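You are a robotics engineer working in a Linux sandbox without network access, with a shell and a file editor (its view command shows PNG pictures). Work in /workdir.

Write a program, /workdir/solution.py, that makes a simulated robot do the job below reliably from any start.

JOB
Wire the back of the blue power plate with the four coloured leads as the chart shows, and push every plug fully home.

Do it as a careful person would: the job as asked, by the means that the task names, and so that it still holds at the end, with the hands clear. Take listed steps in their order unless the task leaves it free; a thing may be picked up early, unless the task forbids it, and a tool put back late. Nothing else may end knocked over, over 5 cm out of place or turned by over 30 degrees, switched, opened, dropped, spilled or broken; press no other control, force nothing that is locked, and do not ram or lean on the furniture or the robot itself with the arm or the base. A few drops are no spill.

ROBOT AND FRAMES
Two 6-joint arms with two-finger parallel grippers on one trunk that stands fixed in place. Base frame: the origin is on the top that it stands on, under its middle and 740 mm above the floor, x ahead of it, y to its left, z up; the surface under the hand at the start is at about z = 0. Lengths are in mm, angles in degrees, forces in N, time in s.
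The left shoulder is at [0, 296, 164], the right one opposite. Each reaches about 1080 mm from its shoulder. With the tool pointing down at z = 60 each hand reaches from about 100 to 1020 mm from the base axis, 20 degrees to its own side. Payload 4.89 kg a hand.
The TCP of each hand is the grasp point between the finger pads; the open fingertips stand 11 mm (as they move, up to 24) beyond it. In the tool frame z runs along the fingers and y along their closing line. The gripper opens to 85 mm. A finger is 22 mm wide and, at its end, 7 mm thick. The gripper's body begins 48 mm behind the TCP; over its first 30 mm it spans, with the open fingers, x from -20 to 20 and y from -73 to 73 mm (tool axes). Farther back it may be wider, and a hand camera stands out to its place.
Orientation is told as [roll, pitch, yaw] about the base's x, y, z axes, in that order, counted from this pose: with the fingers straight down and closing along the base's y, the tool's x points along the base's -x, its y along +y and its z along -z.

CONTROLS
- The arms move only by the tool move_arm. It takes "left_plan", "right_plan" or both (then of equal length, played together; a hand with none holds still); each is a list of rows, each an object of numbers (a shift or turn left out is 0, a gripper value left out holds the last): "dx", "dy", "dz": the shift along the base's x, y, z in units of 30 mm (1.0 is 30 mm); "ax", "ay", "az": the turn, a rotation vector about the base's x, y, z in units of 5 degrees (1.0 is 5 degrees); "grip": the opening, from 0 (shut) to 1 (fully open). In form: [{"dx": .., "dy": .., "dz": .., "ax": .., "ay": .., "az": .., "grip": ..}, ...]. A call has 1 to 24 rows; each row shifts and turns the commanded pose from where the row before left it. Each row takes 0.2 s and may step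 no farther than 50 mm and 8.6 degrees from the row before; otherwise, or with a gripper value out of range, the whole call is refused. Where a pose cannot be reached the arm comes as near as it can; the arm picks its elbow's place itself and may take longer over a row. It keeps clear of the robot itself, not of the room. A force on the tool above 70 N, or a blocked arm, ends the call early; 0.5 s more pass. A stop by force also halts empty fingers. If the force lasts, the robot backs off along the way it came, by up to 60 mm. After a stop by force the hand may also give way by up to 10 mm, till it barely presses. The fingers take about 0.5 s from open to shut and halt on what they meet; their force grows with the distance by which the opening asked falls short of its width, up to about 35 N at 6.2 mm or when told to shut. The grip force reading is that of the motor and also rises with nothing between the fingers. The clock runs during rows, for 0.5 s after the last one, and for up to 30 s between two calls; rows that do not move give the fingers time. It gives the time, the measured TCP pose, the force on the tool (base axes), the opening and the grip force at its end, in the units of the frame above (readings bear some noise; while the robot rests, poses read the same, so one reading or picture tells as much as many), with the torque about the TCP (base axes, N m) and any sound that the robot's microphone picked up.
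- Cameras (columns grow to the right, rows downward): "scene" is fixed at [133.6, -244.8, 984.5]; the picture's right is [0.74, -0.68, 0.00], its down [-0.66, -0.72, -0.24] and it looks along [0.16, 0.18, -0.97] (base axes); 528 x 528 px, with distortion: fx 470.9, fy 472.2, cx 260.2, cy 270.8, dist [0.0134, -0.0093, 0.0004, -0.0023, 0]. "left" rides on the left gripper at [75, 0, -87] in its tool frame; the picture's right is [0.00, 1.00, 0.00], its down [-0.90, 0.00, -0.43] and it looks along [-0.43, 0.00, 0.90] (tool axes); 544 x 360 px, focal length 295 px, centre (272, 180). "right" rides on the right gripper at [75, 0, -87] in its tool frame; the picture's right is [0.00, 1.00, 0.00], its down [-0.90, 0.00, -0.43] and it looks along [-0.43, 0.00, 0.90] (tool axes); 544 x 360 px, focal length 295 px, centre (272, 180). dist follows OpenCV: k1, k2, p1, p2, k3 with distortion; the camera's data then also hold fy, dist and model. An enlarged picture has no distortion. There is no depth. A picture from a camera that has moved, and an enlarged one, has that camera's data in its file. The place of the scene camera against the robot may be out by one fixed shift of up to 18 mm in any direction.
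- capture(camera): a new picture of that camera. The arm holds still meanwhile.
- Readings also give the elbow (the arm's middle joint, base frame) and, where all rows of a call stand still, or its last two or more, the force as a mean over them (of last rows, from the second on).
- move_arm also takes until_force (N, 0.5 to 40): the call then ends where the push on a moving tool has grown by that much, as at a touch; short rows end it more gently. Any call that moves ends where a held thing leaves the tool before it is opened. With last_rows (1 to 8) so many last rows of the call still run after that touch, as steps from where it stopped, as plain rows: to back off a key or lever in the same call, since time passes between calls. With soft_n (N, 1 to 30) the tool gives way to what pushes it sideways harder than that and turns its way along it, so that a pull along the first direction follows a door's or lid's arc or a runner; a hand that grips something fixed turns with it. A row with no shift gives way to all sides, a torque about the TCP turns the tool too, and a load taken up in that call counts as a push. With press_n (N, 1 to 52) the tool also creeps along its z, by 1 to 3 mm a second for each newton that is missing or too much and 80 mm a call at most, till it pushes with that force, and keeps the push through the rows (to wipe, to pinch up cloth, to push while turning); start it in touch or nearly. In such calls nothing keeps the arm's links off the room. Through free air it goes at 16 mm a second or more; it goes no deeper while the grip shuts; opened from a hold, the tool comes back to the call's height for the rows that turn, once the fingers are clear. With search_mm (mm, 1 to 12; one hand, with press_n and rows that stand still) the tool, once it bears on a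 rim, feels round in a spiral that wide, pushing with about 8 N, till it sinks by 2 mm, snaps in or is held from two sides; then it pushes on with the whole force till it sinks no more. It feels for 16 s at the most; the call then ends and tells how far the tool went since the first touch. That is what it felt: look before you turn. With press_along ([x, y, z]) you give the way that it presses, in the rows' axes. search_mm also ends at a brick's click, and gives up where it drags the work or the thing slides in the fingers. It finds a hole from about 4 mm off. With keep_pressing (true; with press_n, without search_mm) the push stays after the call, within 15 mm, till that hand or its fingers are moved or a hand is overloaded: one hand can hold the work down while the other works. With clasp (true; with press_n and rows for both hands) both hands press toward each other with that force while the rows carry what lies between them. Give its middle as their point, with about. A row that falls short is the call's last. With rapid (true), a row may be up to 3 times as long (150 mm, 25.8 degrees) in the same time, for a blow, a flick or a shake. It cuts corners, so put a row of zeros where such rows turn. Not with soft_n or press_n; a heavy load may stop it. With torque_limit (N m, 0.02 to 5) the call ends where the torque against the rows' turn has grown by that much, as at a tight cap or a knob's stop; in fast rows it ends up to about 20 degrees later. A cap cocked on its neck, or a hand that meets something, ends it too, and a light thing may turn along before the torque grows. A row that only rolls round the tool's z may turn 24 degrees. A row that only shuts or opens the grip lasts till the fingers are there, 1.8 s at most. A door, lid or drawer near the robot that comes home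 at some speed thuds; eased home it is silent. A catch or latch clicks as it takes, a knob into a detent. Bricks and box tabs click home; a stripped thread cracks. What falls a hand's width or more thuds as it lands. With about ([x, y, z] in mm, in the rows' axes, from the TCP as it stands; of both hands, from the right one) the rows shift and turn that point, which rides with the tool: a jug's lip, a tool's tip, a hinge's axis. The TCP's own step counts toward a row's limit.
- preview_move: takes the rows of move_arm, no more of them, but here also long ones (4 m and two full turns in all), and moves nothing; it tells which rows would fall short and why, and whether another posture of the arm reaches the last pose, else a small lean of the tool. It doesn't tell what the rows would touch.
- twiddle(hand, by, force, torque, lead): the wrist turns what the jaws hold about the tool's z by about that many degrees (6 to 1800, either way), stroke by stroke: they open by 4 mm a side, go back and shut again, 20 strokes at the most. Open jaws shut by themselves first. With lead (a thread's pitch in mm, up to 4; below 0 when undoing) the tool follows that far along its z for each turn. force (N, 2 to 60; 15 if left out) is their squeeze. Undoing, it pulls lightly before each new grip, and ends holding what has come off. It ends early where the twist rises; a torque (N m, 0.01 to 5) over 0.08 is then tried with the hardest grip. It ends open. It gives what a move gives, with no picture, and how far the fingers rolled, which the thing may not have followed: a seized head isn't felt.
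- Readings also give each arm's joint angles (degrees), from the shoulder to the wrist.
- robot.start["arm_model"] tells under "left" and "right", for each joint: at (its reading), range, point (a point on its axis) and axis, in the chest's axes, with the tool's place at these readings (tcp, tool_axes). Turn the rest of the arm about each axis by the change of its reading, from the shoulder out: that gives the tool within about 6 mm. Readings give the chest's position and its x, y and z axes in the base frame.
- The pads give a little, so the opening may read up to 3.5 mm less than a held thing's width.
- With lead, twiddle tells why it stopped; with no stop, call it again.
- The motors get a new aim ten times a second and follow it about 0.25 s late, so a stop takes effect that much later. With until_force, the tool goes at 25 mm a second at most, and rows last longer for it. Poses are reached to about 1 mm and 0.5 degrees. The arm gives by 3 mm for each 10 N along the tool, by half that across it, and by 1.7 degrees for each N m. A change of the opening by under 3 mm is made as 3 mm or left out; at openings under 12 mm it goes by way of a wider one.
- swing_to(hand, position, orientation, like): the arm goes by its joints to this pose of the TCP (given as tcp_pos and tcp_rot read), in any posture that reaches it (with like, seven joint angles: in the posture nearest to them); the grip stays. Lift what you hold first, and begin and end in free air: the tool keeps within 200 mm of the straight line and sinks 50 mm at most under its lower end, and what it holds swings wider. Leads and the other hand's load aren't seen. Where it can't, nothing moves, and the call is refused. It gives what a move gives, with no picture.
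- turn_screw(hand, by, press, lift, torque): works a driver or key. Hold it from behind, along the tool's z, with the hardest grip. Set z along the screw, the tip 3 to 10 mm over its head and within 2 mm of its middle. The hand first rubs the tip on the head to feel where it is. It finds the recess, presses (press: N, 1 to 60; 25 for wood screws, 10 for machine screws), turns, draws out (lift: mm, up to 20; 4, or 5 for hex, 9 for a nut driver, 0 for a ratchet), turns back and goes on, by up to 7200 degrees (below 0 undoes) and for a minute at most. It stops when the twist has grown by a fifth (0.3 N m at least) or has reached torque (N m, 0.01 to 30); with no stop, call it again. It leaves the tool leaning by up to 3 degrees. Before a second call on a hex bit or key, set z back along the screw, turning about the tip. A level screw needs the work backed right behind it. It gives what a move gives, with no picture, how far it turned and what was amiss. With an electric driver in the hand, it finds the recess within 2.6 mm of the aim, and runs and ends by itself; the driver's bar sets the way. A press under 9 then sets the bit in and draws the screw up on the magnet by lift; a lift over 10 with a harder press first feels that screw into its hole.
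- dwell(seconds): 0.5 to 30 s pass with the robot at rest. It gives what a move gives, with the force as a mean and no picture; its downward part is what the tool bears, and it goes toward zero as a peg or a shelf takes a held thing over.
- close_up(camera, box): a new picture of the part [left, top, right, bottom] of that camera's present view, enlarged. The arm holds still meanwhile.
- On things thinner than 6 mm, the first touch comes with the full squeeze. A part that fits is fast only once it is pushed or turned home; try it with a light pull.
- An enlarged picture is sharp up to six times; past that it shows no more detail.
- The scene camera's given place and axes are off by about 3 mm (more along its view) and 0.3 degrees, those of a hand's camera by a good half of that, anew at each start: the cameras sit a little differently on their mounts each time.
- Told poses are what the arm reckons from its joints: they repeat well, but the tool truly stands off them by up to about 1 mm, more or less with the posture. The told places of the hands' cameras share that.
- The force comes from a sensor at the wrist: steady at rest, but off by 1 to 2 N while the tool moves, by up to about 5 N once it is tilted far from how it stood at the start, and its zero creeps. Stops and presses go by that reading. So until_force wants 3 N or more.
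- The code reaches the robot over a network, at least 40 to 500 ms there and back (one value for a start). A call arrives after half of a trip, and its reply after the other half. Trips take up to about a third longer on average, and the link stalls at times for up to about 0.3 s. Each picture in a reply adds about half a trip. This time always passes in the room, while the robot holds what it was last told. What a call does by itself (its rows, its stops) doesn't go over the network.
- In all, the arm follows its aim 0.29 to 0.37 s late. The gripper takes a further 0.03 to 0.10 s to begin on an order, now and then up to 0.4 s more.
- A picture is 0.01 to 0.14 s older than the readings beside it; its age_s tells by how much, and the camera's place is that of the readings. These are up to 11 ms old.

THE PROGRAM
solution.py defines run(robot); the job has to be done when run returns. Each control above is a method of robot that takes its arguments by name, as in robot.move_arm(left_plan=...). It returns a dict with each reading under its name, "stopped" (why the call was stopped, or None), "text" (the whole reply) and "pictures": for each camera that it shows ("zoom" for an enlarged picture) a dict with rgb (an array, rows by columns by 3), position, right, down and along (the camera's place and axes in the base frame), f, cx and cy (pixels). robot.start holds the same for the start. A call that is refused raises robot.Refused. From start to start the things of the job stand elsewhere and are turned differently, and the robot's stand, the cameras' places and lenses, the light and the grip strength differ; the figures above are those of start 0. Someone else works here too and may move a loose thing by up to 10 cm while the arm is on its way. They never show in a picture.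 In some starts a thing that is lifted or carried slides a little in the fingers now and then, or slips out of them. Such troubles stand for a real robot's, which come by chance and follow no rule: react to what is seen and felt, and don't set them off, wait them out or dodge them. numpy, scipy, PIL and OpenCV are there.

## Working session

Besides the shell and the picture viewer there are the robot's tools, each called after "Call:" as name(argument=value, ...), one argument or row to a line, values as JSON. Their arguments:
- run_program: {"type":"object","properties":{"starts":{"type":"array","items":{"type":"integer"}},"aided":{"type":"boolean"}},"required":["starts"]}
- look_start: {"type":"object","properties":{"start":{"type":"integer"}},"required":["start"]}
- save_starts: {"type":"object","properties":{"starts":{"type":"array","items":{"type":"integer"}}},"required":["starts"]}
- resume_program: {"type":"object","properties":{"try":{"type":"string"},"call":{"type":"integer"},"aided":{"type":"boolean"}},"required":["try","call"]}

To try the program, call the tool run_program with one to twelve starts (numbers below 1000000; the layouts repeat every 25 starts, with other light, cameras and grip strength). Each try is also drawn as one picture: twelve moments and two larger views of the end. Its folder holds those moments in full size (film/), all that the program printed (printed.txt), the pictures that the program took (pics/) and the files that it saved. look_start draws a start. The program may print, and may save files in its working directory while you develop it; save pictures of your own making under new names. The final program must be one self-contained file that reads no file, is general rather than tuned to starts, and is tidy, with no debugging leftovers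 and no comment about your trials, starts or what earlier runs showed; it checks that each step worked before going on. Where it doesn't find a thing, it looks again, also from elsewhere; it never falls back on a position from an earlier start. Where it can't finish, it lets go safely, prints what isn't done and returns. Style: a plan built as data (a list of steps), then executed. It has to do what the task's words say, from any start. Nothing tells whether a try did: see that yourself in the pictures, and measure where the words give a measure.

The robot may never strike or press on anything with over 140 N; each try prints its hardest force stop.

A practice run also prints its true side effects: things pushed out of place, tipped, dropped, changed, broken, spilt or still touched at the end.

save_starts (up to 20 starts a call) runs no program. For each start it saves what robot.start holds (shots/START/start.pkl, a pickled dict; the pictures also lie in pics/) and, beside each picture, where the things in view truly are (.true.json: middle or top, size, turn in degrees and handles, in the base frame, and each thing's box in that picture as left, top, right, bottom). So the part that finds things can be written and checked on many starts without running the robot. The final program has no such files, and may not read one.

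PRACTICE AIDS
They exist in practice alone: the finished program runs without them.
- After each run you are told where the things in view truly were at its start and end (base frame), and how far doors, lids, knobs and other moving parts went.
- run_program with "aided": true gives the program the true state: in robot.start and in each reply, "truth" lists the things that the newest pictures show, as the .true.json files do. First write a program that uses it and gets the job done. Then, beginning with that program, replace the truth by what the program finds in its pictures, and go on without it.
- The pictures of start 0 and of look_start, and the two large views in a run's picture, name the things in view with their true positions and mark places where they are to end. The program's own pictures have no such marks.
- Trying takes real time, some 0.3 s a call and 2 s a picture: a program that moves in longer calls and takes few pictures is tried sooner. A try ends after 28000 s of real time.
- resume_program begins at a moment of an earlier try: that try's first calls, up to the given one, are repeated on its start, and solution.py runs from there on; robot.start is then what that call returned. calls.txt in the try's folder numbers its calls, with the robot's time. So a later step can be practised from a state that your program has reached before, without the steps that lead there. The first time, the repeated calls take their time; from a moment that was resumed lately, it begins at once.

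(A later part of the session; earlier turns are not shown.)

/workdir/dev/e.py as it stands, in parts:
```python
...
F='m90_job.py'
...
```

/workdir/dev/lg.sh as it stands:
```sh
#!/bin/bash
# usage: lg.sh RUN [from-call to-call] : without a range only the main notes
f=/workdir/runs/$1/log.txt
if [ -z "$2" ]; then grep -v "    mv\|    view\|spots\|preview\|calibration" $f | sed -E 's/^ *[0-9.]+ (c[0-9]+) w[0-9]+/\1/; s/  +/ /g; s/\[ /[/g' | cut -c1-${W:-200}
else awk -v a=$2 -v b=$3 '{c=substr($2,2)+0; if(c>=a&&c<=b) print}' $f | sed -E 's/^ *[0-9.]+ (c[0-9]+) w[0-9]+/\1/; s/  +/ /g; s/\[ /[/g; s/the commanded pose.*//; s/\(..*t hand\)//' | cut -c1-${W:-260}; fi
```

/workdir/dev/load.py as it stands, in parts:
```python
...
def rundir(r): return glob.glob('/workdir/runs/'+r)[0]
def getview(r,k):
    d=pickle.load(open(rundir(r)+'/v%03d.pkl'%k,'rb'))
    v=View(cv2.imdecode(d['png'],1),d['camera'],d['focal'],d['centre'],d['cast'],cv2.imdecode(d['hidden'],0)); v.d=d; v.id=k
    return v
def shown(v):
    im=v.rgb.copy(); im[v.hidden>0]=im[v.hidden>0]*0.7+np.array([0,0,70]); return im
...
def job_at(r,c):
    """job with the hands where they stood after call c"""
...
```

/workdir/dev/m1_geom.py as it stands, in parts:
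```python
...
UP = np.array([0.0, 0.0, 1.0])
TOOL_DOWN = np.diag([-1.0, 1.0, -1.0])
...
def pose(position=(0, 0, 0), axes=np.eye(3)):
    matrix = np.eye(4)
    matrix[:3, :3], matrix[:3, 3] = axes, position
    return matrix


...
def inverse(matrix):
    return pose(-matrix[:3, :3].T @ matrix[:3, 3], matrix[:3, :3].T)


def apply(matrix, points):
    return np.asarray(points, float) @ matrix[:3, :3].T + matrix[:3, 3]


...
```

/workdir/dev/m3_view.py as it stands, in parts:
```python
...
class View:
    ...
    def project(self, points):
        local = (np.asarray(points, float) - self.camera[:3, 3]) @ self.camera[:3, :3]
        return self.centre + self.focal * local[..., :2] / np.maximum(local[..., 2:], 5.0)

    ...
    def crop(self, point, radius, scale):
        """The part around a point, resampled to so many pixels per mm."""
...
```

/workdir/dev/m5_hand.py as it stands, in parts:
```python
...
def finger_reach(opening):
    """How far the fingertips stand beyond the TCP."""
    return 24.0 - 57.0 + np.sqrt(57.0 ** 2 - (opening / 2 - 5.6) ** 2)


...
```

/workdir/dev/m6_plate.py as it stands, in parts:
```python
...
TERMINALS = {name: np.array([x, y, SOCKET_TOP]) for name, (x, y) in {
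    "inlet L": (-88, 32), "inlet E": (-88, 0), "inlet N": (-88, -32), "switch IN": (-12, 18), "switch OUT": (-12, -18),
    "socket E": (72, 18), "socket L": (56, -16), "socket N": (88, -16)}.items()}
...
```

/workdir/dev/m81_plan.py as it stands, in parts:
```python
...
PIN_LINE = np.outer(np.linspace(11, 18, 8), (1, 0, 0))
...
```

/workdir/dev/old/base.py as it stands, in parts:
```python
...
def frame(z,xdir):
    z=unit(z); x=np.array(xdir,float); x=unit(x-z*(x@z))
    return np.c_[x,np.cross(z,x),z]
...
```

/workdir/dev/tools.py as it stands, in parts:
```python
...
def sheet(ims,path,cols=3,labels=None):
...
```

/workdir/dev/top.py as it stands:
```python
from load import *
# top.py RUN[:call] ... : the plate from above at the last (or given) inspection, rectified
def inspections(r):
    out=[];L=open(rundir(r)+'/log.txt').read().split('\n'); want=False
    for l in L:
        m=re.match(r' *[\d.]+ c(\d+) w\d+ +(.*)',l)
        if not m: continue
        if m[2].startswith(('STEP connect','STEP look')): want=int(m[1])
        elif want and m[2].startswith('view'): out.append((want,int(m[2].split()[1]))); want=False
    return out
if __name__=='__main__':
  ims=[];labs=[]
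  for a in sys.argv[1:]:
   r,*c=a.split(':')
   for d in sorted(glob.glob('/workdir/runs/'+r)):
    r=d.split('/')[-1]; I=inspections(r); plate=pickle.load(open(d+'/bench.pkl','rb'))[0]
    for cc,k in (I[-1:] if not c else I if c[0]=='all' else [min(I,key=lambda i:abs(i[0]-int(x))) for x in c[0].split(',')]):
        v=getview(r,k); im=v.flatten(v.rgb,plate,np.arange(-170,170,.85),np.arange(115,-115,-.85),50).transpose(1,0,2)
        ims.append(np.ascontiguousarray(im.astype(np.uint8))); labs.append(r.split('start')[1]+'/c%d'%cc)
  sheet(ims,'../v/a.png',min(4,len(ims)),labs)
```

View /workdir/v/a.png

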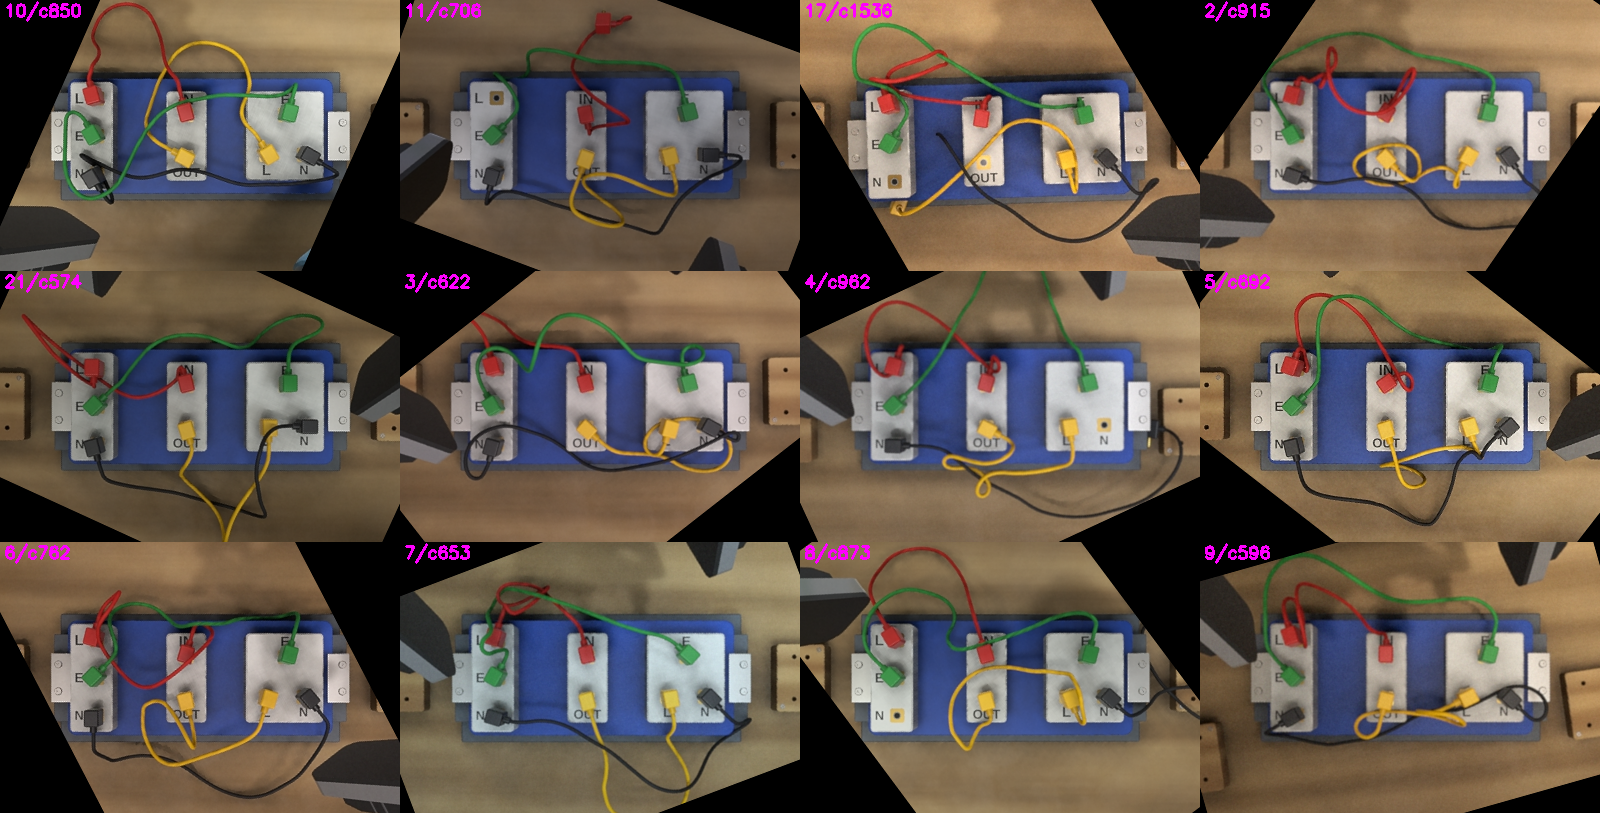

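```bash
cd /workdir/dev; W=210 ./lg.sh 018_start3 214 221 | sed "s/'press_along': \[0, 0, -1\]//"; W=210 ./lg.sh 018_start10 388 394 | sed "s/'press_along': \[0, 0, -1\]//"; cat > q.py <<'E'
from load import *
ims=[];labs=[]
for r,cs in (('018_start3',(150,221)),('018_start8',(930,)),('018_start10',(394,)),('018_start21',(453,))):
    for c in cs:
        k=[int(re.findall(r'in hand \[(\d+)',l)[0]) for l in open(rundir(r)+'/log.txt') if 'in hand' in l and int(re.findall(r' c(\d+)',l)[0])<c][-1]
        ims.append(cv2.resize(getview(r,k).rgb,None,fx=.6,fy=.6,interpolation=cv2.INTER_AREA)); labs.append(r[9:]+'/%d'%k)
import top
for r,c,t in (('018_start3',150,'socket L'),('018_start3',221,'socket N'),('018_start8',930,'inlet N'),('018_start10',394,'inlet N'),('018_start21',453,'inlet L')):
    cc,k=min(top.inspections(r),key=lambda i:abs(i[0]-c)); plate=pickle.load(open(rundir(r)+'/bench.pkl','rb'))[0]
    ims.append(getview(r,k).crop(apply(plate,TERMINALS[t]),54.4,3).rgb[55:271]); labs.append(r[9:]+'/c%d'%cc)
sheet(ims,'../v/a.png',5,labs)
E
python3 q.py
```

```text
c214 mv l 2 {'until_force': 6} [244.4, -188.3, 92.8] [0.1, -30.1, -128.0] F [-0.5, 1.6, 1.6] [-0.13, -0.16, 0.12] o 12.1
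c215 mv l 5 {'press_n': 20, , 'search_mm': 5} [244.9, -188.6, 80.8] [0.3, -31.9, -128.2] F [-0.2, 0.2, 1.9] [-0.02, -0.15, 0.08] o 12.1 the left tool went since the first touch: [0.7, 0
c215 inserted [0. -0.48 -0.29] True True
c216 mv l 1 [244.9, -188.6, 80.8] [0.3, -31.9, -128.2] F [-0.5, 0.7, 1.2] [-0.03, -0.13, 0.09] o 18.7
c217 mv l 7 [277.2, -146.3, 165.2] [0.3, -31.9, -128.2] F [-0.7, 0.5, 1.0] [-0.03, -0.15, 0.08] o 18.7
c218 mv l 6 [238.4, -197.0, 121.1] [-0.2, 0.1, -135.0] F [-0.3, -0.4, -0.5] [0.06, 0.0, 0.03] o 0.0
c219 mv l 5 {'until_force': 5} [238.6, -197.1, 92.0] [0.2, -0.1, -135.0] F [-0.2, -0.7, 1.0] [0.1, -0.05, 0.01] o 0.0 stopped in row 5 : the force on the tool changed by as much as was asked; 
c220 mv l 5 {'press_n': 50, } [239.6, -198.6, 92.4] [0.9, 0.0, -135.0] F [-2.9, 6.6, 50.0] [0.41, -0.08, 0.01] o 0.0
c221 mv l 3 [238.6, -196.9, 129.8] [0.2, -0.1, -135.0] F [-0.7, -0.6, -0.8] [0.07, -0.07, -0.01] o 0.0
c221 pressed socket N 0.7
c221 STEP connect plug 2 of the black lead
c388 mv l 5 {'press_n': 20, , 'search_mm': 5} [269.1, -360.2, 81.4] [0.5, 0.6, -156.3] F [-1.1, -0.1, 1.9] [-0.09, 0.01, -0.01] o 12.1 the left tool went since the first touch: [-0.4, 0
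c388 inserted [-0.82 0.17 1.76] True True
c389 mv l 1 [269.1, -360.2, 81.4] [0.5, 0.6, -156.3] F [0.0, 0.4, 0.5] [-0.06, -0.01, 0.0] o 18.7
c390 mv l 7 [267.9, -359.4, 181.6] [0.6, 0.7, -156.3] F [0.5, 0.4, 0.1] [-0.06, 0.05, -0.02] o 19.1
c391 mv l 3 [270.1, -360.3, 121.4] [-0.1, -0.2, -149.9] F [0.8, 0.2, 0.1] [-0.02, 0.1, -0.02] o 0.0
c392 mv l 5 {'until_force': 5} [270.5, -360.0, 92.8] [0.2, 0.5, -150.0] F [0.3, 0.1, 1.4] [0.02, 0.06, -0.02] o 0.0 stopped in row 5 : the force on the tool changed by as much as was asked; 
c393 mv l 5 {'press_n': 50, } [271.0, -361.2, 91.7] [0.8, 0.3, -150.0] F [-4.1, 9.7, 47.2] [0.27, 0.26, -0.03] o 0.0
c394 mv l 3 [270.7, -359.5, 125.5] [0.2, 0.6, -150.0] F [0.7, -0.1, 0.2] [0.02, 0.08, -0.02] o 0.0
c394 pressed inlet N 0.13
c394 STEP connect plug 1 of the red lead
```

View /workdir/v/a.png

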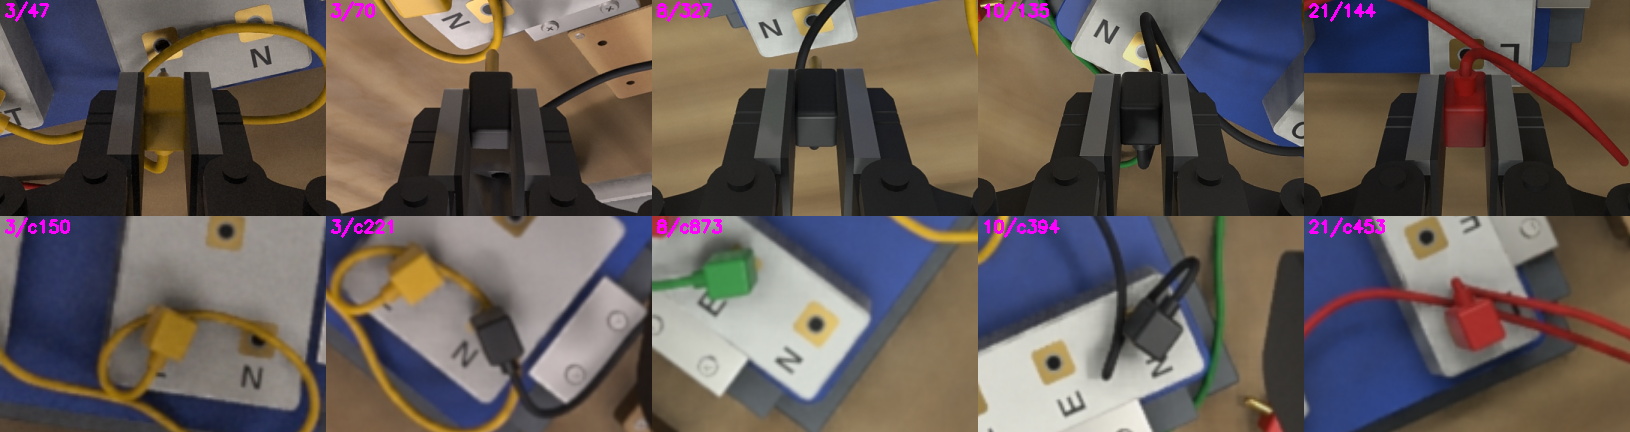

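```bash
cd /workdir/dev; grep -h "SETBACK\|NO ROUTE\|MISSED\|LOST\|PREVIEW" ../runs/018_*/log.txt | sed -E 's/^ *[0-9.]+ c[0-9]+ w[0-9]+ //; s/\[.*//' | cut -c1-70 | sort | uniq -c | sort -rn; grep -h "out of reach" ../runs/018_*/log.txt | sed -E 's/.*\(row [0-9]+: //' | cut -c1-50 | sort | uniq -c; python3 lg.py '018_start4' 0 520 -q | cut -c1-330; python3 lg.py '018_start17' 0 760 | cut -c1-330
```

```text
     56 NO ROUTE right 
     31 SETBACK no loose black plug is in sight
     27 SETBACK the plug could only be laid in a handier place
     18 SETBACK the fingers did not close on the cord
     14 SETBACK no loose yellow plug is in sight
     12 SETBACK no plug is in it
      8 SETBACK the plug cannot be handed over
      5 SETBACK no hand can get to the terminal
      4 SETBACK the lead slipped out of the fingers
      3 SETBACK the fingers cannot get at the lead
      3 MISSED True 0.0
      2 SETBACK the lead is caught
      1 SETBACK the plug that is held out is not in sight
      1 SETBACK the plug that is held out cannot be viewed
      1 SETBACK the plug does not go in
      1 MISSED True 19.2
      1 LOST inlet L
      3 the arm would meet the robot's body; short by 3.0 
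      1 the arm would meet the robot's body; short by 4.0 
      1 the arm would meet the robot's body; short by 5.0 
      1 the arm would meet the robot's body; short by 8.0 
018_start4 c100 YELLOW2: ex44:0.72(142,-60,10)~ {L p4.5 [143 -61] PIN20 t0 LAY} o14.0 !c132 laid left [-20. -140. 40.] 14.0 
c267 BLACK2: ex100:0.44(143,-14,30)~ ex103:0.37(-80,-26,45)~ ex106:none !c303 no loose black plug is in sight 
c303 BLACK2: ex118:0.45(145,-19,17)~ ex121:0.37(-101,-23,48)~ ex124:0.30(-107,-2,32)~ !c339 no loose black plug is in sight 
c339 BLACK2: !c357 no loose black plug is in sight 
c357 BLACK2: ex145:0.39(-18,-31,47)~ !c381 no loose black plug is in sight 
c381 BLACK2: ex157:0.31(105,6,61)~ ex160:0.29(134,24,7)~ ex163:0.37(-101,-23,45)~ !c417 no loose black plug is in sight 
018_start17 
c35 YELLOW1: ex24:0.88(270,-137,6) ex27:0.84(255,-205,6) {R p0.0 [256 -205] PIN22 t3 LAY} <c70 rce': 7 22.1  3 : changed> o4.0 !c72 laid right [140. -140. 40.] 4.0 
c74 YELLOW1: ex40:0.73(231,-124,11)~ ex43:0.84(123,-149,7) {R p2.7 [232 -124] PIN-19 t21 LAY} o4.0 !c114 laid right [-280. -65. 40.] 4.0 
c116 YELLOW1: ex56:0.85(-83,-92,8) ex59:0.87(-279,-51,7) {L p1.3 [-280 -52] PIN22 t7 m8.6 [-100 55] s0} o4.0 bp63:0.84[0,2,0,1,0,0] s0 socketL-75 ih64:0.51[-1,0,-1,0,0,0] ins(0,-0,1)S pr0.1 
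c179 YELLOW2: <c202  85.1 right hand out of reach, approached as far as the arm can: row 6 (row 6: the arm would meet the robot's b> ex74:0.57(-95,-58,19)~ !c204 the fingers cannot get at the lead 
c204 YELLOW2: ex86:0.53(-96,-58,17)~ !c228 no loose yellow plug is in sight 
c228 YELLOW2: !c246 no loose yellow plug is in sight 
c246 YELLOW2: ex107:0.43(-94,-58,22)~ !c270 no loose yellow plug is in sight 
c270 YELLOW2: !c288 no loose yellow plug is in sight 
c288 BLACK1: ex128:0.73(133,122,7) ex131:0.80(76,127,5) {R p0.0 [76 127] PIN22 t1 LAY} o4.0 <c326 rce': 9 4.0  12 : changed> !c328 laid right [-114. 30. 90.] 4.0 
c330 BLACK1: ex144:0.68(-79,69,11)~ ex147:0.31(-102,28,47)~ ex150:0.69(64,86,7) {R p8.7 [65 87] cord19 t14 LAY} o1.9 !c373 laid right [-280. -65. 40.] 1.9 
c375 BLACK1: ex163:0.80(-264,-51,5) ex166:0.37(-101,-29,56)~ ex169:none ex172:0.57(-54,64,15)~ {L p3.0 [-264 -52] cord30 t18 m8.0 [-50 55] s15} o1.6 !c426 NO ROUTE right [-334.49 -816.09 424.27] [406.09 -497.6 266.62] <c427 rce': 9 1.6  10 : changed> !c429 laid left [-251. -131. 40.] 1.6 !c431 the plug that is held out cannot be
c431 BLACK1: ex186:0.33(-109,-26,44)~ ex189:0.66(-216,-116,8)~ ex192:0.24(424,-106,10)~ ex195:0.31(18,19,65)~ {L p3.1 [-217 -116] PIN19 t38 m10.0 [-100 -0] s15} o4.0 held199:0.67[0,-2,2,-1,0,-7] s30 socketN-45 ins(-2,2,0)S pr0.0 
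c510 BLACK2: ex212:0.40(96,-30,60)~ ex215:0.39(94,-27,57)~ ex218:0.31(9,14,54)~ !c546 no loose black plug is in sight 
c546 BLACK2: ex230:0.47(-131,22,21)~ ex233:0.30(2,0,42)~ ex236:0.42(-28,-33,50) !c582 no loose black plug is in sight 
c582 BLACK2: ex248:0.31(-110,-11,52)~ !c606 no loose black plug is in sight 
c606 BLACK2: ex260:0.40(97,-29,55)~ ex263:0.50(-130,22,24)~ ex266:0.45(-10,-33,60)~ !c642 no loose black plug is in sight 
c642 BLACK2: ex278:0.45(-130,23,23)~ ex281:0.33(46,-5,59)~ ex284:0.35(-117,21,47)~ !c678 no loose black plug is in sight 
c678 RED1: ex296:0.86(-60,111,5) ex299:0.84(-205,-99,5) {L p2.0 [-206 -99] PIN22 t2 m6.8 [-100 55] s-15} o4.0 bp303:0.84[1,2,1,1,1,-2] s0o12.5 switchIN75 ins(-4,3,1)S pr-0.1 
c741 RED2:
```

```bash
cd /workdir/dev; python3 lg.py '018_start*' -q | grep -v "no loose" | grep "^018\|did not close\|handed\|slipped\|caught\|held out\|go in\|LOST\|cannot get\|70 N\|above" | sed -E 's/ex[0-9]+:0\.[0-4][0-9]\([^)]*\)~? //g; s/<c[0-9]+ rce.: 7[^>]*>//g; s/the fingers did not close on the cord/NOCLOSE/; s/the plug cannot be handed over/NOHAND/; s/!c[0-9]+ laid [a-z]+ \[[^]]*\] [0-9.]+/laid/; s/!c[0-9]+ NO ROUTE right \[[^]]*\] \[[^]]*\]/NR/g; s/ih[0-9]+:[^ ]* //g' | cut -c1-250; grep -h "70 N\|force above\|blocked" ../runs/018_start17/log.txt | cut -c1-260
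```

```text
018_start10 c35 YELLOW1: ex24:0.91(296,-69,5) ex27:0.86(275,-188,6) {R p0.5 [296 -69] PIN22 t12 LAY}  o3.9(dz1) laid 
c74 YELLOW1: ex40:0.91(223,-43,6) ex43:0.85(170,147,6) {R p6.9 [224 -44] PIN23 t8 o14 m16.9 [50 55] s45}  o4.3 laid !c120 NOHAND 
c765 GREEN2: ex268:0.80(165,132,7) {R p0.0 [166 133] PIN22 t5 m5.1 [50 110] s-15} o3.9 <c797 rce': 9 0.0  2 : the held thing left the tool> laid !c799 the lead slipped out of the fingers 
018_start11 c94 YELLOW2: ex42:0.80(121,-71,12)~ {L p5.6 [121 -72] cord-31 t15 m4.5 [-0 -55] s15} o1.3 held46:0.77[-2,-1,-2,7,136,-2] held49:0.87[-2,0,1,10,-129,0] held52:0.78[-2,-1,2,-4,-11,8] s15 switchOUT-105 ins(2,6,-0)? ins(1,7,-0)? laid !c176 th
c488 GREEN1: !c494 LOST inlet L ex157:0.70(-259,-33,6) ex160:0.74(-194,109,5) {R p0.8 [-259 -33] PIN22 t1 o14 m4.5 [-150 0] s0} o3.9 s0 socketE105 ins(0,0,2)S pr-0.1 
c605 RED2: ex193:0.63(7,67,15)~ {R p3.0 [7 68] PIN23 t15 o14 m3.9 [-50 110] s15} o0.0 !c639 NOCLOSE 
c639 RED2: ex206:0.69(0,69,12)~ {L p5.2 [0 69] PIN19 t8 LAY}  o0.0(dz4) !c672 NOCLOSE 
018_start17 c35 YELLOW1: ex24:0.88(270,-137,6) ex27:0.84(255,-205,6) {R p0.0 [256 -205] PIN22 t3 LAY}  o4.0 laid 
c179 YELLOW2: <c202  85.1 right hand out of reach, approached as far as the arm can: row 6 (row 6: the arm would meet the robot's b> ex74:0.57(-95,-58,19)~ !c204 the fingers cannot get at the lead 
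c375 BLACK1: ex163:0.80(-264,-51,5) ex169:none ex172:0.57(-54,64,15)~ {L p3.0 [-264 -52] cord30 t18 m8.0 [-50 55] s15} o1.6 NR <c427 rce': 9 1.6  10 : changed> laid !c431 the plug that is held out cannot be viewed 
c959 GREEN2: ex386:0.67(-126,-89,9)~ {R p4.2 [-127 -90] PIN19 t41 m9.3 [0 55] s15} o4.0 laid !c1001 NOHAND 
c1001 GREEN2: ex402:0.72(-123,107,8) {L p0.4 [-123 108] PIN22 t18 m4.7 [-100 110] s-15} o4.0 <c1033 rce': 9 0.0  2 : the held thing left the tool> laid !c1035 the lead slipped out of the fingers 
018_start2 c34 YELLOW1: ex24:0.87(137,-96,6) ex27:0.87(181,-95,6) {R p8.5 [138 -96] cord20 t4 m5.2 [0 -55] s30}  o0.0(dz10) !c72 NOCLOSE 
c173 YELLOW2: ex74:0.87(-25,-105,8) {L p3.1 [-25 -105] PIN22 t15 m5.2 [-100 -110] s0} o0.0 !c207 NOCLOSE 
c412 RED1: ex153:0.84(-289,-53,6) ex156:0.89(-258,-40,5) {R p4.1 [-259 -40] cord22 t7 m5.4 [-150 0] s-15} o1.8 held160:0.73[14,13,-15,57,-70,-11] held163:0.42[16,15,9,-49,40,19] laid !c468 the plug that is held out is not in sight 
c468 RED1: ex175:0.88(-146,-21,6) ex178:0.81(5,-161,6) {L p4.0 [6 -162] PIN22 t15 m4.9 [-150 0] s-15} o1.8 held182:0.67[12,-8,17,-42,69,48] laid !c516 NOHAND 
c516 RED1: ex194:0.75(-118,-164,10)~ ex197:0.81(-144,-12,10)~ {R p3.9 [-118 -164] PIN22 t20 m4.2 [-150 0] s0} o0.0 !c556 NOCLOSE 
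c556 RED1: ex210:0.75(-117,-165,9)~ ex213:0.77(-144,-12,10)~ {L p5.0 [-118 -165] PIN22 t30 o14 m4.8 [-150 -110] s0} o0.0 !c595 NOCLOSE 
c595 RED1: ex226:0.83(-119,-163,8)~ ex229:0.69(-144,-12,10)~ {R p5.2 [-119 -164] PIN-22 t16 m4.2 [-150 0] s0} o0.0 !c634 NOCLOSE 
c634 RED2: ex242:0.84(-101,-177,8)~ ex245:0.68(-144,-12,10)~ {L p3.8 [-102 -178] PIN22 t16 m4.9 [-150 -110] s0} o0.0 !c673 NOCLOSE 
018_start21 c34 YELLOW1: ex24:0.81(152,-91,5) ex27:0.83(186,-98,6) {R p7.1 [186 -99] cord43 t15 m5.4 [100 55] s0} o1.6 held31:0.58[15,17,-15,-49,65,14] laid !c80 NOHAND 
018_start3 c34 YELLOW1: ex24:0.89(29,-175,6) <c63  85.1 right hand out of reach, approached as far as the arm can: row 8 (row 8: the arm would meet the robot's b> ex27:0.86(187,-113,6) {R p6.7 [30 -175] PIN23 t19 o14 m6.7 [-50 0] s-30} o4.0 s-30 swit
c489 GREEN2: ex163:0.66(-134,108,7) {R p6.9 [-134 108] cord-2 t36 m5.6 [-50 110] s15} o1.3 held167:0.75[-1,14,-18,29,8,14] !c533 MISSED True 0.0 held170:0.73 !c547 MISSED True 0.0 held173:0.73 !c562 MISSED True 0.0 laid !c568 NOHAND 
018_start4 c100 YELLOW2: ex44:0.72(142,-60,10)~ {L p4.5 [143 -61] PIN20 t0 LAY} o14.0 laid 
018_start5 c96 YELLOW2: ex44:0.91(79,-71,5) {R p7.6 [79 -72] PIN22 t2 o14 m3.5 [0 -55] s0}  o4.3(dz3) s0o12.5 switchOUT-75 ins(-0,0,1)S pr-0.2 
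c254 BLACK2: ex95:0.80(-78,-230,6) {L p9.4 [-79 -231] cord16 t32 m6.5 [0 -110] s15} o1.5 held99:0.72[5,1,0,40,-125,10] held102:0.58[0,1,3,-7,9,1] !c308 MISSED True 19.2 held105:0.82[2,0,0,-13,54,3] laid !c321 NOHAND 
018_start6 c94 YELLOW2: ex42:0.74(88,-106,13)~ {L p4.0 [89 -106] PIN19 t5 LAY} o4.2 laid 
c382 RED1: ex131:0.85(-301,-52,6) ex134:0.88(-260,-42,6) {L p6.4 [-302 -53] cord22 t15 o14 m5.9 [-50 55] s15} o2.3 held138:0.54[-22,17,-6,-140,-52,92] laid !c432 NOHAND 
c432 RED1: ex150:0.76(-60,-163,11)~ ex153:0.84(-217,-51,7) {L p3.3 [-217 -52] cord37 t5 m4.1 [-150 0] s0} o1.9 held157:0.92[4,0,2,-11,77,0] held160:0.86[-1,1,-5,10,73,5] held163:0.78[0,0,-3,4,-117,-3] laid !c494 NOHAND 
c672 GREEN2: ex228:0.81(-132,108,6) {L p4.6 [-133 108] PIN22 t15 o14 m4.5 [-150 55] s0}  o0.0(dz5) !c705 NOCLOSE 
018_start7 c269 RED1: ex95:0.84(-120,152,5) ex98:0.83(-256,196,7) {R p4.3 [-257 197] PIN22 t29 o14 LAY} o4.0 laid 
c421 GREEN1: ex144:0.66(-157,8,8)~ ex147:0.73(-180,77,5) {L p1.3 [-181 77] PIN22 t4 m3.7 [-100 0] s0} o4.0 <c460 rce': 9 0.0  3 : the held thing left the tool> laid !c462 the lead slipped out of the fingers 
c559 GREEN2: ex191:0.86(-192,73,9)~ {R p8.0 [-193 73] cord26 t33 m9.4 [-150 110] s30} o1.4 <c590 rce': 9 1.4  24 : changed> laid !c594 the lead is caught 
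018_start8 c93 YELLOW2: ex42:0.81(146,-58,9)~ {R p6.4 [146 -58] PIN23 t20 o14 m5.3 [50 -110] s0} o4.1 <c125 rce': 9 0.0  5 : the held thing left the tool> laid !c127 the lead slipped out of the fingers 
c127 YELLOW2: ex55:0.69(143,-36,9)~ !c151 the fingers cannot get at the lead 
c151 YELLOW2: ex67:0.69(143,-36,9)~ !c175 the fingers cannot get at the lead 
c175 YELLOW2: ex79:0.73(143,-36,9)~ {R p4.8 [143 -36] cord23 t6 m4.5 [50 -110] s15} o1.9 <c206 rce': 9 1.9  10 : changed> laid !c210 the lead is caught 
c335 BLACK2: ex130:0.81(173,43,5) {R p7.3 [173 43] cord18 t7 o14 m6.7 [-50 -55] s30}  o0.0(dz9) !c368 NOCLOSE 
c368 BLACK2: ex143:0.81(172,43,4) {L p9.9 [173 44] cord-19 t8 o14 m5.6 [50 -55] s15}  o0.0(dz9) !c401 NOCLOSE 
c401 BLACK2: ex156:0.82(173,43,5) {R p8.0 [173 43] cord18 t8 o14 m6.1 [-50 -55] s15}  o0.0(dz9) !c434 NOCLOSE 
c434 BLACK2: ex169:0.83(172,45,5) {L p9.7 [173 46] cord-20 t3 o14 m5.6 [50 -55] s30}  o0.0(dz10) !c467 NOCLOSE 
c467 BLACK2: ex182:0.85(172,44,5) {L p10.7 [173 44] cord-20 t6 o14 m5.2 [0 -110] s15}  o0.0(dz9) !c501 NOCLOSE 
c743 BLACK2: ex268:0.82(172,43,5) {R p11.0 [172 43] cord18 t6 o14 m6.6 [-50 -55] s15}  o0.0(dz10) !c775 NOCLOSE 
c775 BLACK2: ex281:0.83(172,45,5) {L p11.4 [172 45] cord-19 t4 o14 m5.7 [0 -110] s15}  o0.0(dz10) !c808 NOCLOSE 
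c808 BLACK2: ex294:0.84(172,43,5) {R p11.2 [172 44] cord18 t20 o14 LAY}  o0.0(dz12) !c841 NOCLOSE 
c841 BLACK2: ex307:0.83(172,43,4) {R p12.8 [173 43] cord18 t7 o14 m6.5 [-50 -55] s15}  o0.0(dz9) !c873 NOCLOSE 
018_start9 c34 YELLOW1: <c57  85.2 right hand out of reach, approached as far as the arm can: row 7 (row 7: the arm would meet the robot's b> ex24:0.85(306,-69,6) ex27:0.81(276,30,5) {R p1.5 [276 31] PIN24 t1 m6.1 [100 55] s0} o4.0 s0 socketL-150 ins
```

```bash
cd /workdir/dev; cat > t11.py <<'E'
from load import *
# t11.py RUN:view ... : close look with the map's edges and the fingertips of the pinch that followed
ims=[];labs=[]
for a in sys.argv[1:]:
    r,ks=a.split(':'); L=open(rundir(r)+'/log.txt').read().split('\n')
    for k in map(int,ks.split(',')):
        i=[n for n,l in enumerate(L) if 'view %d '%k in l][0]; c=int(re.findall(r' c(\d+)',L[i])[0]); j=[n for n,l in enumerate(L) if n>i and 'pinched' in l]
        J=job_at(r,c); title,ids,colour,frame,sh=[p for p in pickle.load(open(rundir(r)+'/plugs.pkl','rb')) if k in p[1]][0]
        for kk in ids[:2]:
            v=getview(r,kk).crop(frame[:3,3],45,3); im=v.rgb.copy()
            B=J.room.bench; e=(B>cv2.erode(B,np.ones((3,3)))+1)&(np.linalg.norm(J.room.cells-frame[:3,3],axis=2)<90)
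            for q in v.project(J.room.cells[e]+B[e][:,None]*UP): cv2.circle(im,tuple(q.round().astype(int)),1,(255,0,255),-1)
            cv2.polylines(im,[v.project(apply(frame,[(19,0,0),(0,0,0),(0,13,0)])).round().astype(np.int32)],False,(255,255,255))
            if j:
                m=re.match(r'.* mv (\w) \d+ (?:\{.*?\})? (\[.*?\]) (\[.*?\]) F.* o ([\d.]+)',L[j[0]-2]); h=J.hands[m[1]=='r']
                tcp=h.offset@pose(eval(m[2]),Rotation.from_euler('xyz',eval(m[3]),degrees=True).as_matrix()@TOOL_DOWN); g=float(m[4])/2
                for s in(-1,1): cv2.polylines(im,[v.project(apply(tcp,[(x,s*y,finger_reach(2*g)) for x,y in((-11,g),(11,g),(11,g+7),(-11,g+7))])).round().astype(np.int32)],True,(0,255,255))
                if kk==k: print(a,k,'pin z',apply(frame,PIN_LINE[[0,-1]])[:,2],'in tool',(apply(inverse(tcp)@frame,PIN_LINE[[0,-1]])-finger_reach(4)*UP).round(1).tolist())
            ims.append(im); labs.append(r[9:]+'/%d'%kk)
sheet(ims,'../v/a.png',min(6,len(ims)),labs)
E
python3 t11.py 018_start8:130 018_start2:24,74,194,210,226 018_start11:193,206 018_start6:228
```

```text
018_start8:130 130 pin z [5.31 5.15] in tool [[14.0, 16.8, 7.5], [11.0, 23.2, 7.3]]
018_start2:24,74,194,210,226 24 pin z [6.55 6.48] in tool [[13.9, -17.8, 4.6], [9.2, -22.9, 4.2]]
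018_start2:24,74,194,210,226 74 pin z [7.67 7.56] in tool [[11.8, 0.6, -2.3], [4.8, 0.6, -2.4]]
018_start2:24,74,194,210,226 194 pin z [13.05 14.74] in tool [[11.0, -0.4, -5.4], [4.0, -0.4, -5.3]]
018_start2:24,74,194,210,226 210 pin z [10.87 11.81] in tool [[11.2, 0.4, -1.6], [4.5, 0.4, -3.4]]
018_start2:24,74,194,210,226 226 pin z [ 9.63 10.58] in tool [[-10.8, -0.2, -5.3], [-3.8, -0.2, -5.2]]
018_start11:193,206 193 pin z [11.04  8.47] in tool [[12.6, 0.2, -5.1], [5.9, 0.2, -3.3]]
018_start11:193,206 206 pin z [5.87 1.72] in tool [[13.1, -0.5, -2.2], [8.2, -0.4, 2.8]]
018_start6:228 228 pin z [5.49 5.16] in tool [[11.3, -2.5, 2.9], [4.5, -4.3, 2.9]]
```

View /workdir/v/a.png

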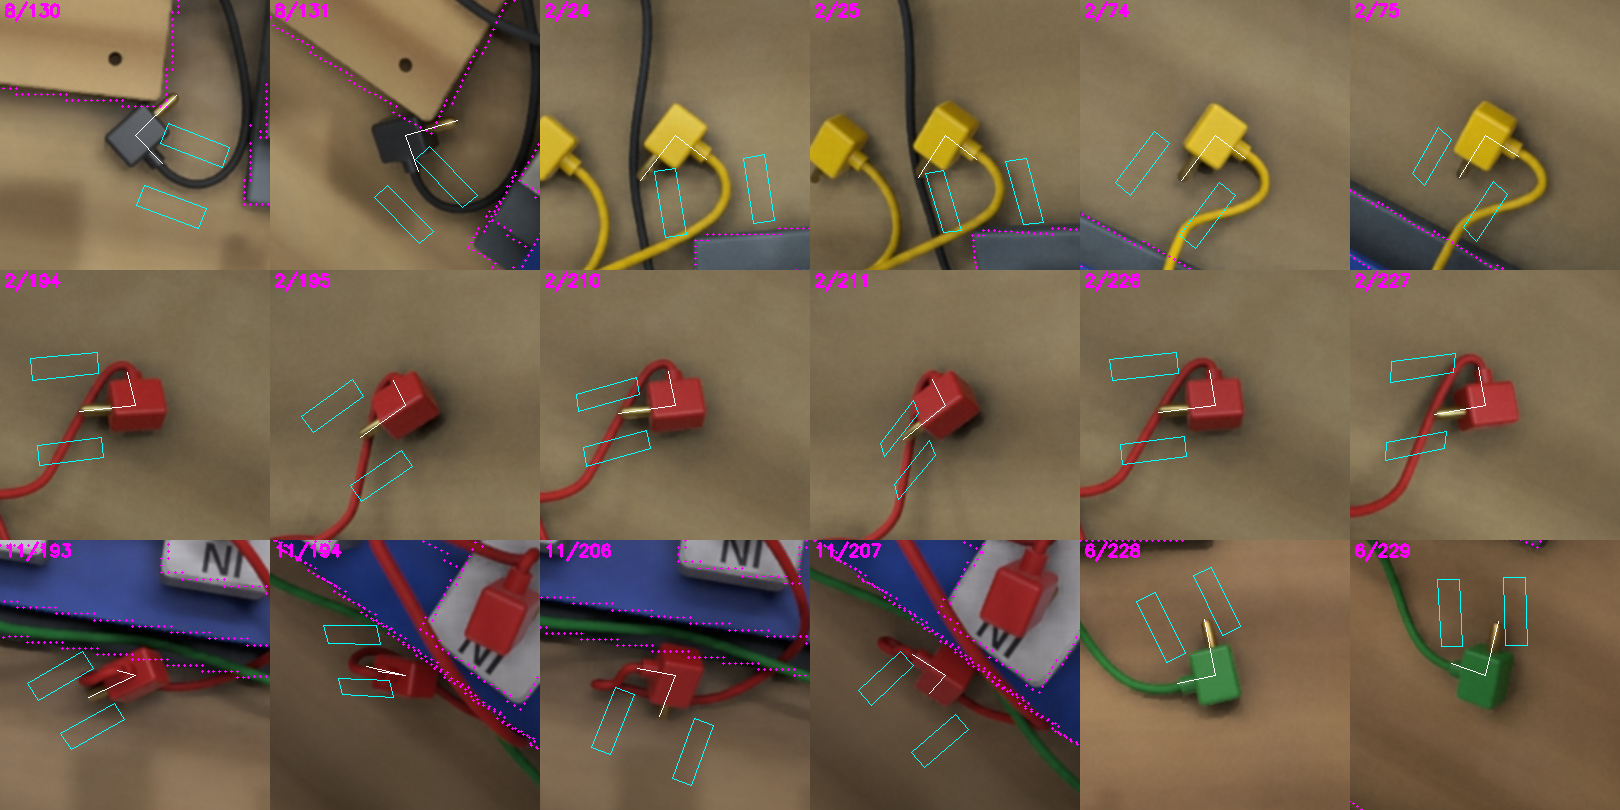

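```bash
cd /workdir/dev; grep -h "stopped" ../runs/018_start17/log.txt | grep -v "as much as\|it sank\|held thing" | cut -c1-330; grep "NO ROUTE" ../runs/018_*/log.txt | sed -E 's/.*018_start([0-9]+).* c([0-9]+) w[0-9]+ NO ROUTE/\1 c\2/; s/\.[0-9]*//g; s/  +/ /g' | awk '{k=$1 int(substr($2,2)/25)} !s[k]++'; cat > q.py <<'E'
from load import *
ims=[];labs=[]
for r,ks in (('018_start17',(230,231,232,200,201,203)),('018_start4',(100,101,102)),('018_start8',(55,56,57))):
    for k in ks:
        ims.append(cv2.resize(shown(getview(r,k)),None,fx=.75,fy=.75,interpolation=cv2.INTER_AREA)); labs.append(r[-3:]+'/%d'%k)
sheet(ims,'../v/a.png',3,labs)
E
python3 q.py
```

```text
2143.5 c1090 w3179    mv r 5 {'press_n': 42, 'press_along': [0, 0, -1]} [334.3, -426.3, 74.7] [-0.5, 0.4, -30.0] F [-2.3, -0.7, -0.7] [0.03, -0.23, 0.04] o 12.0 heard: snap stopped in row 5 (right hand): the force on the tool passed its limit at 91 N (the readings are from after the stop); the commanded pose is now the measured 
10 c240 right [-249 -885 424] [ 276 -437 121]
10 c869 right [ 312 -441 135] [ 276 -437 121]
10 c881 right [ 268 -537 135] [ 276 -437 121]
17 c426 right [-334 -816 424] [ 406 -497 266]
```

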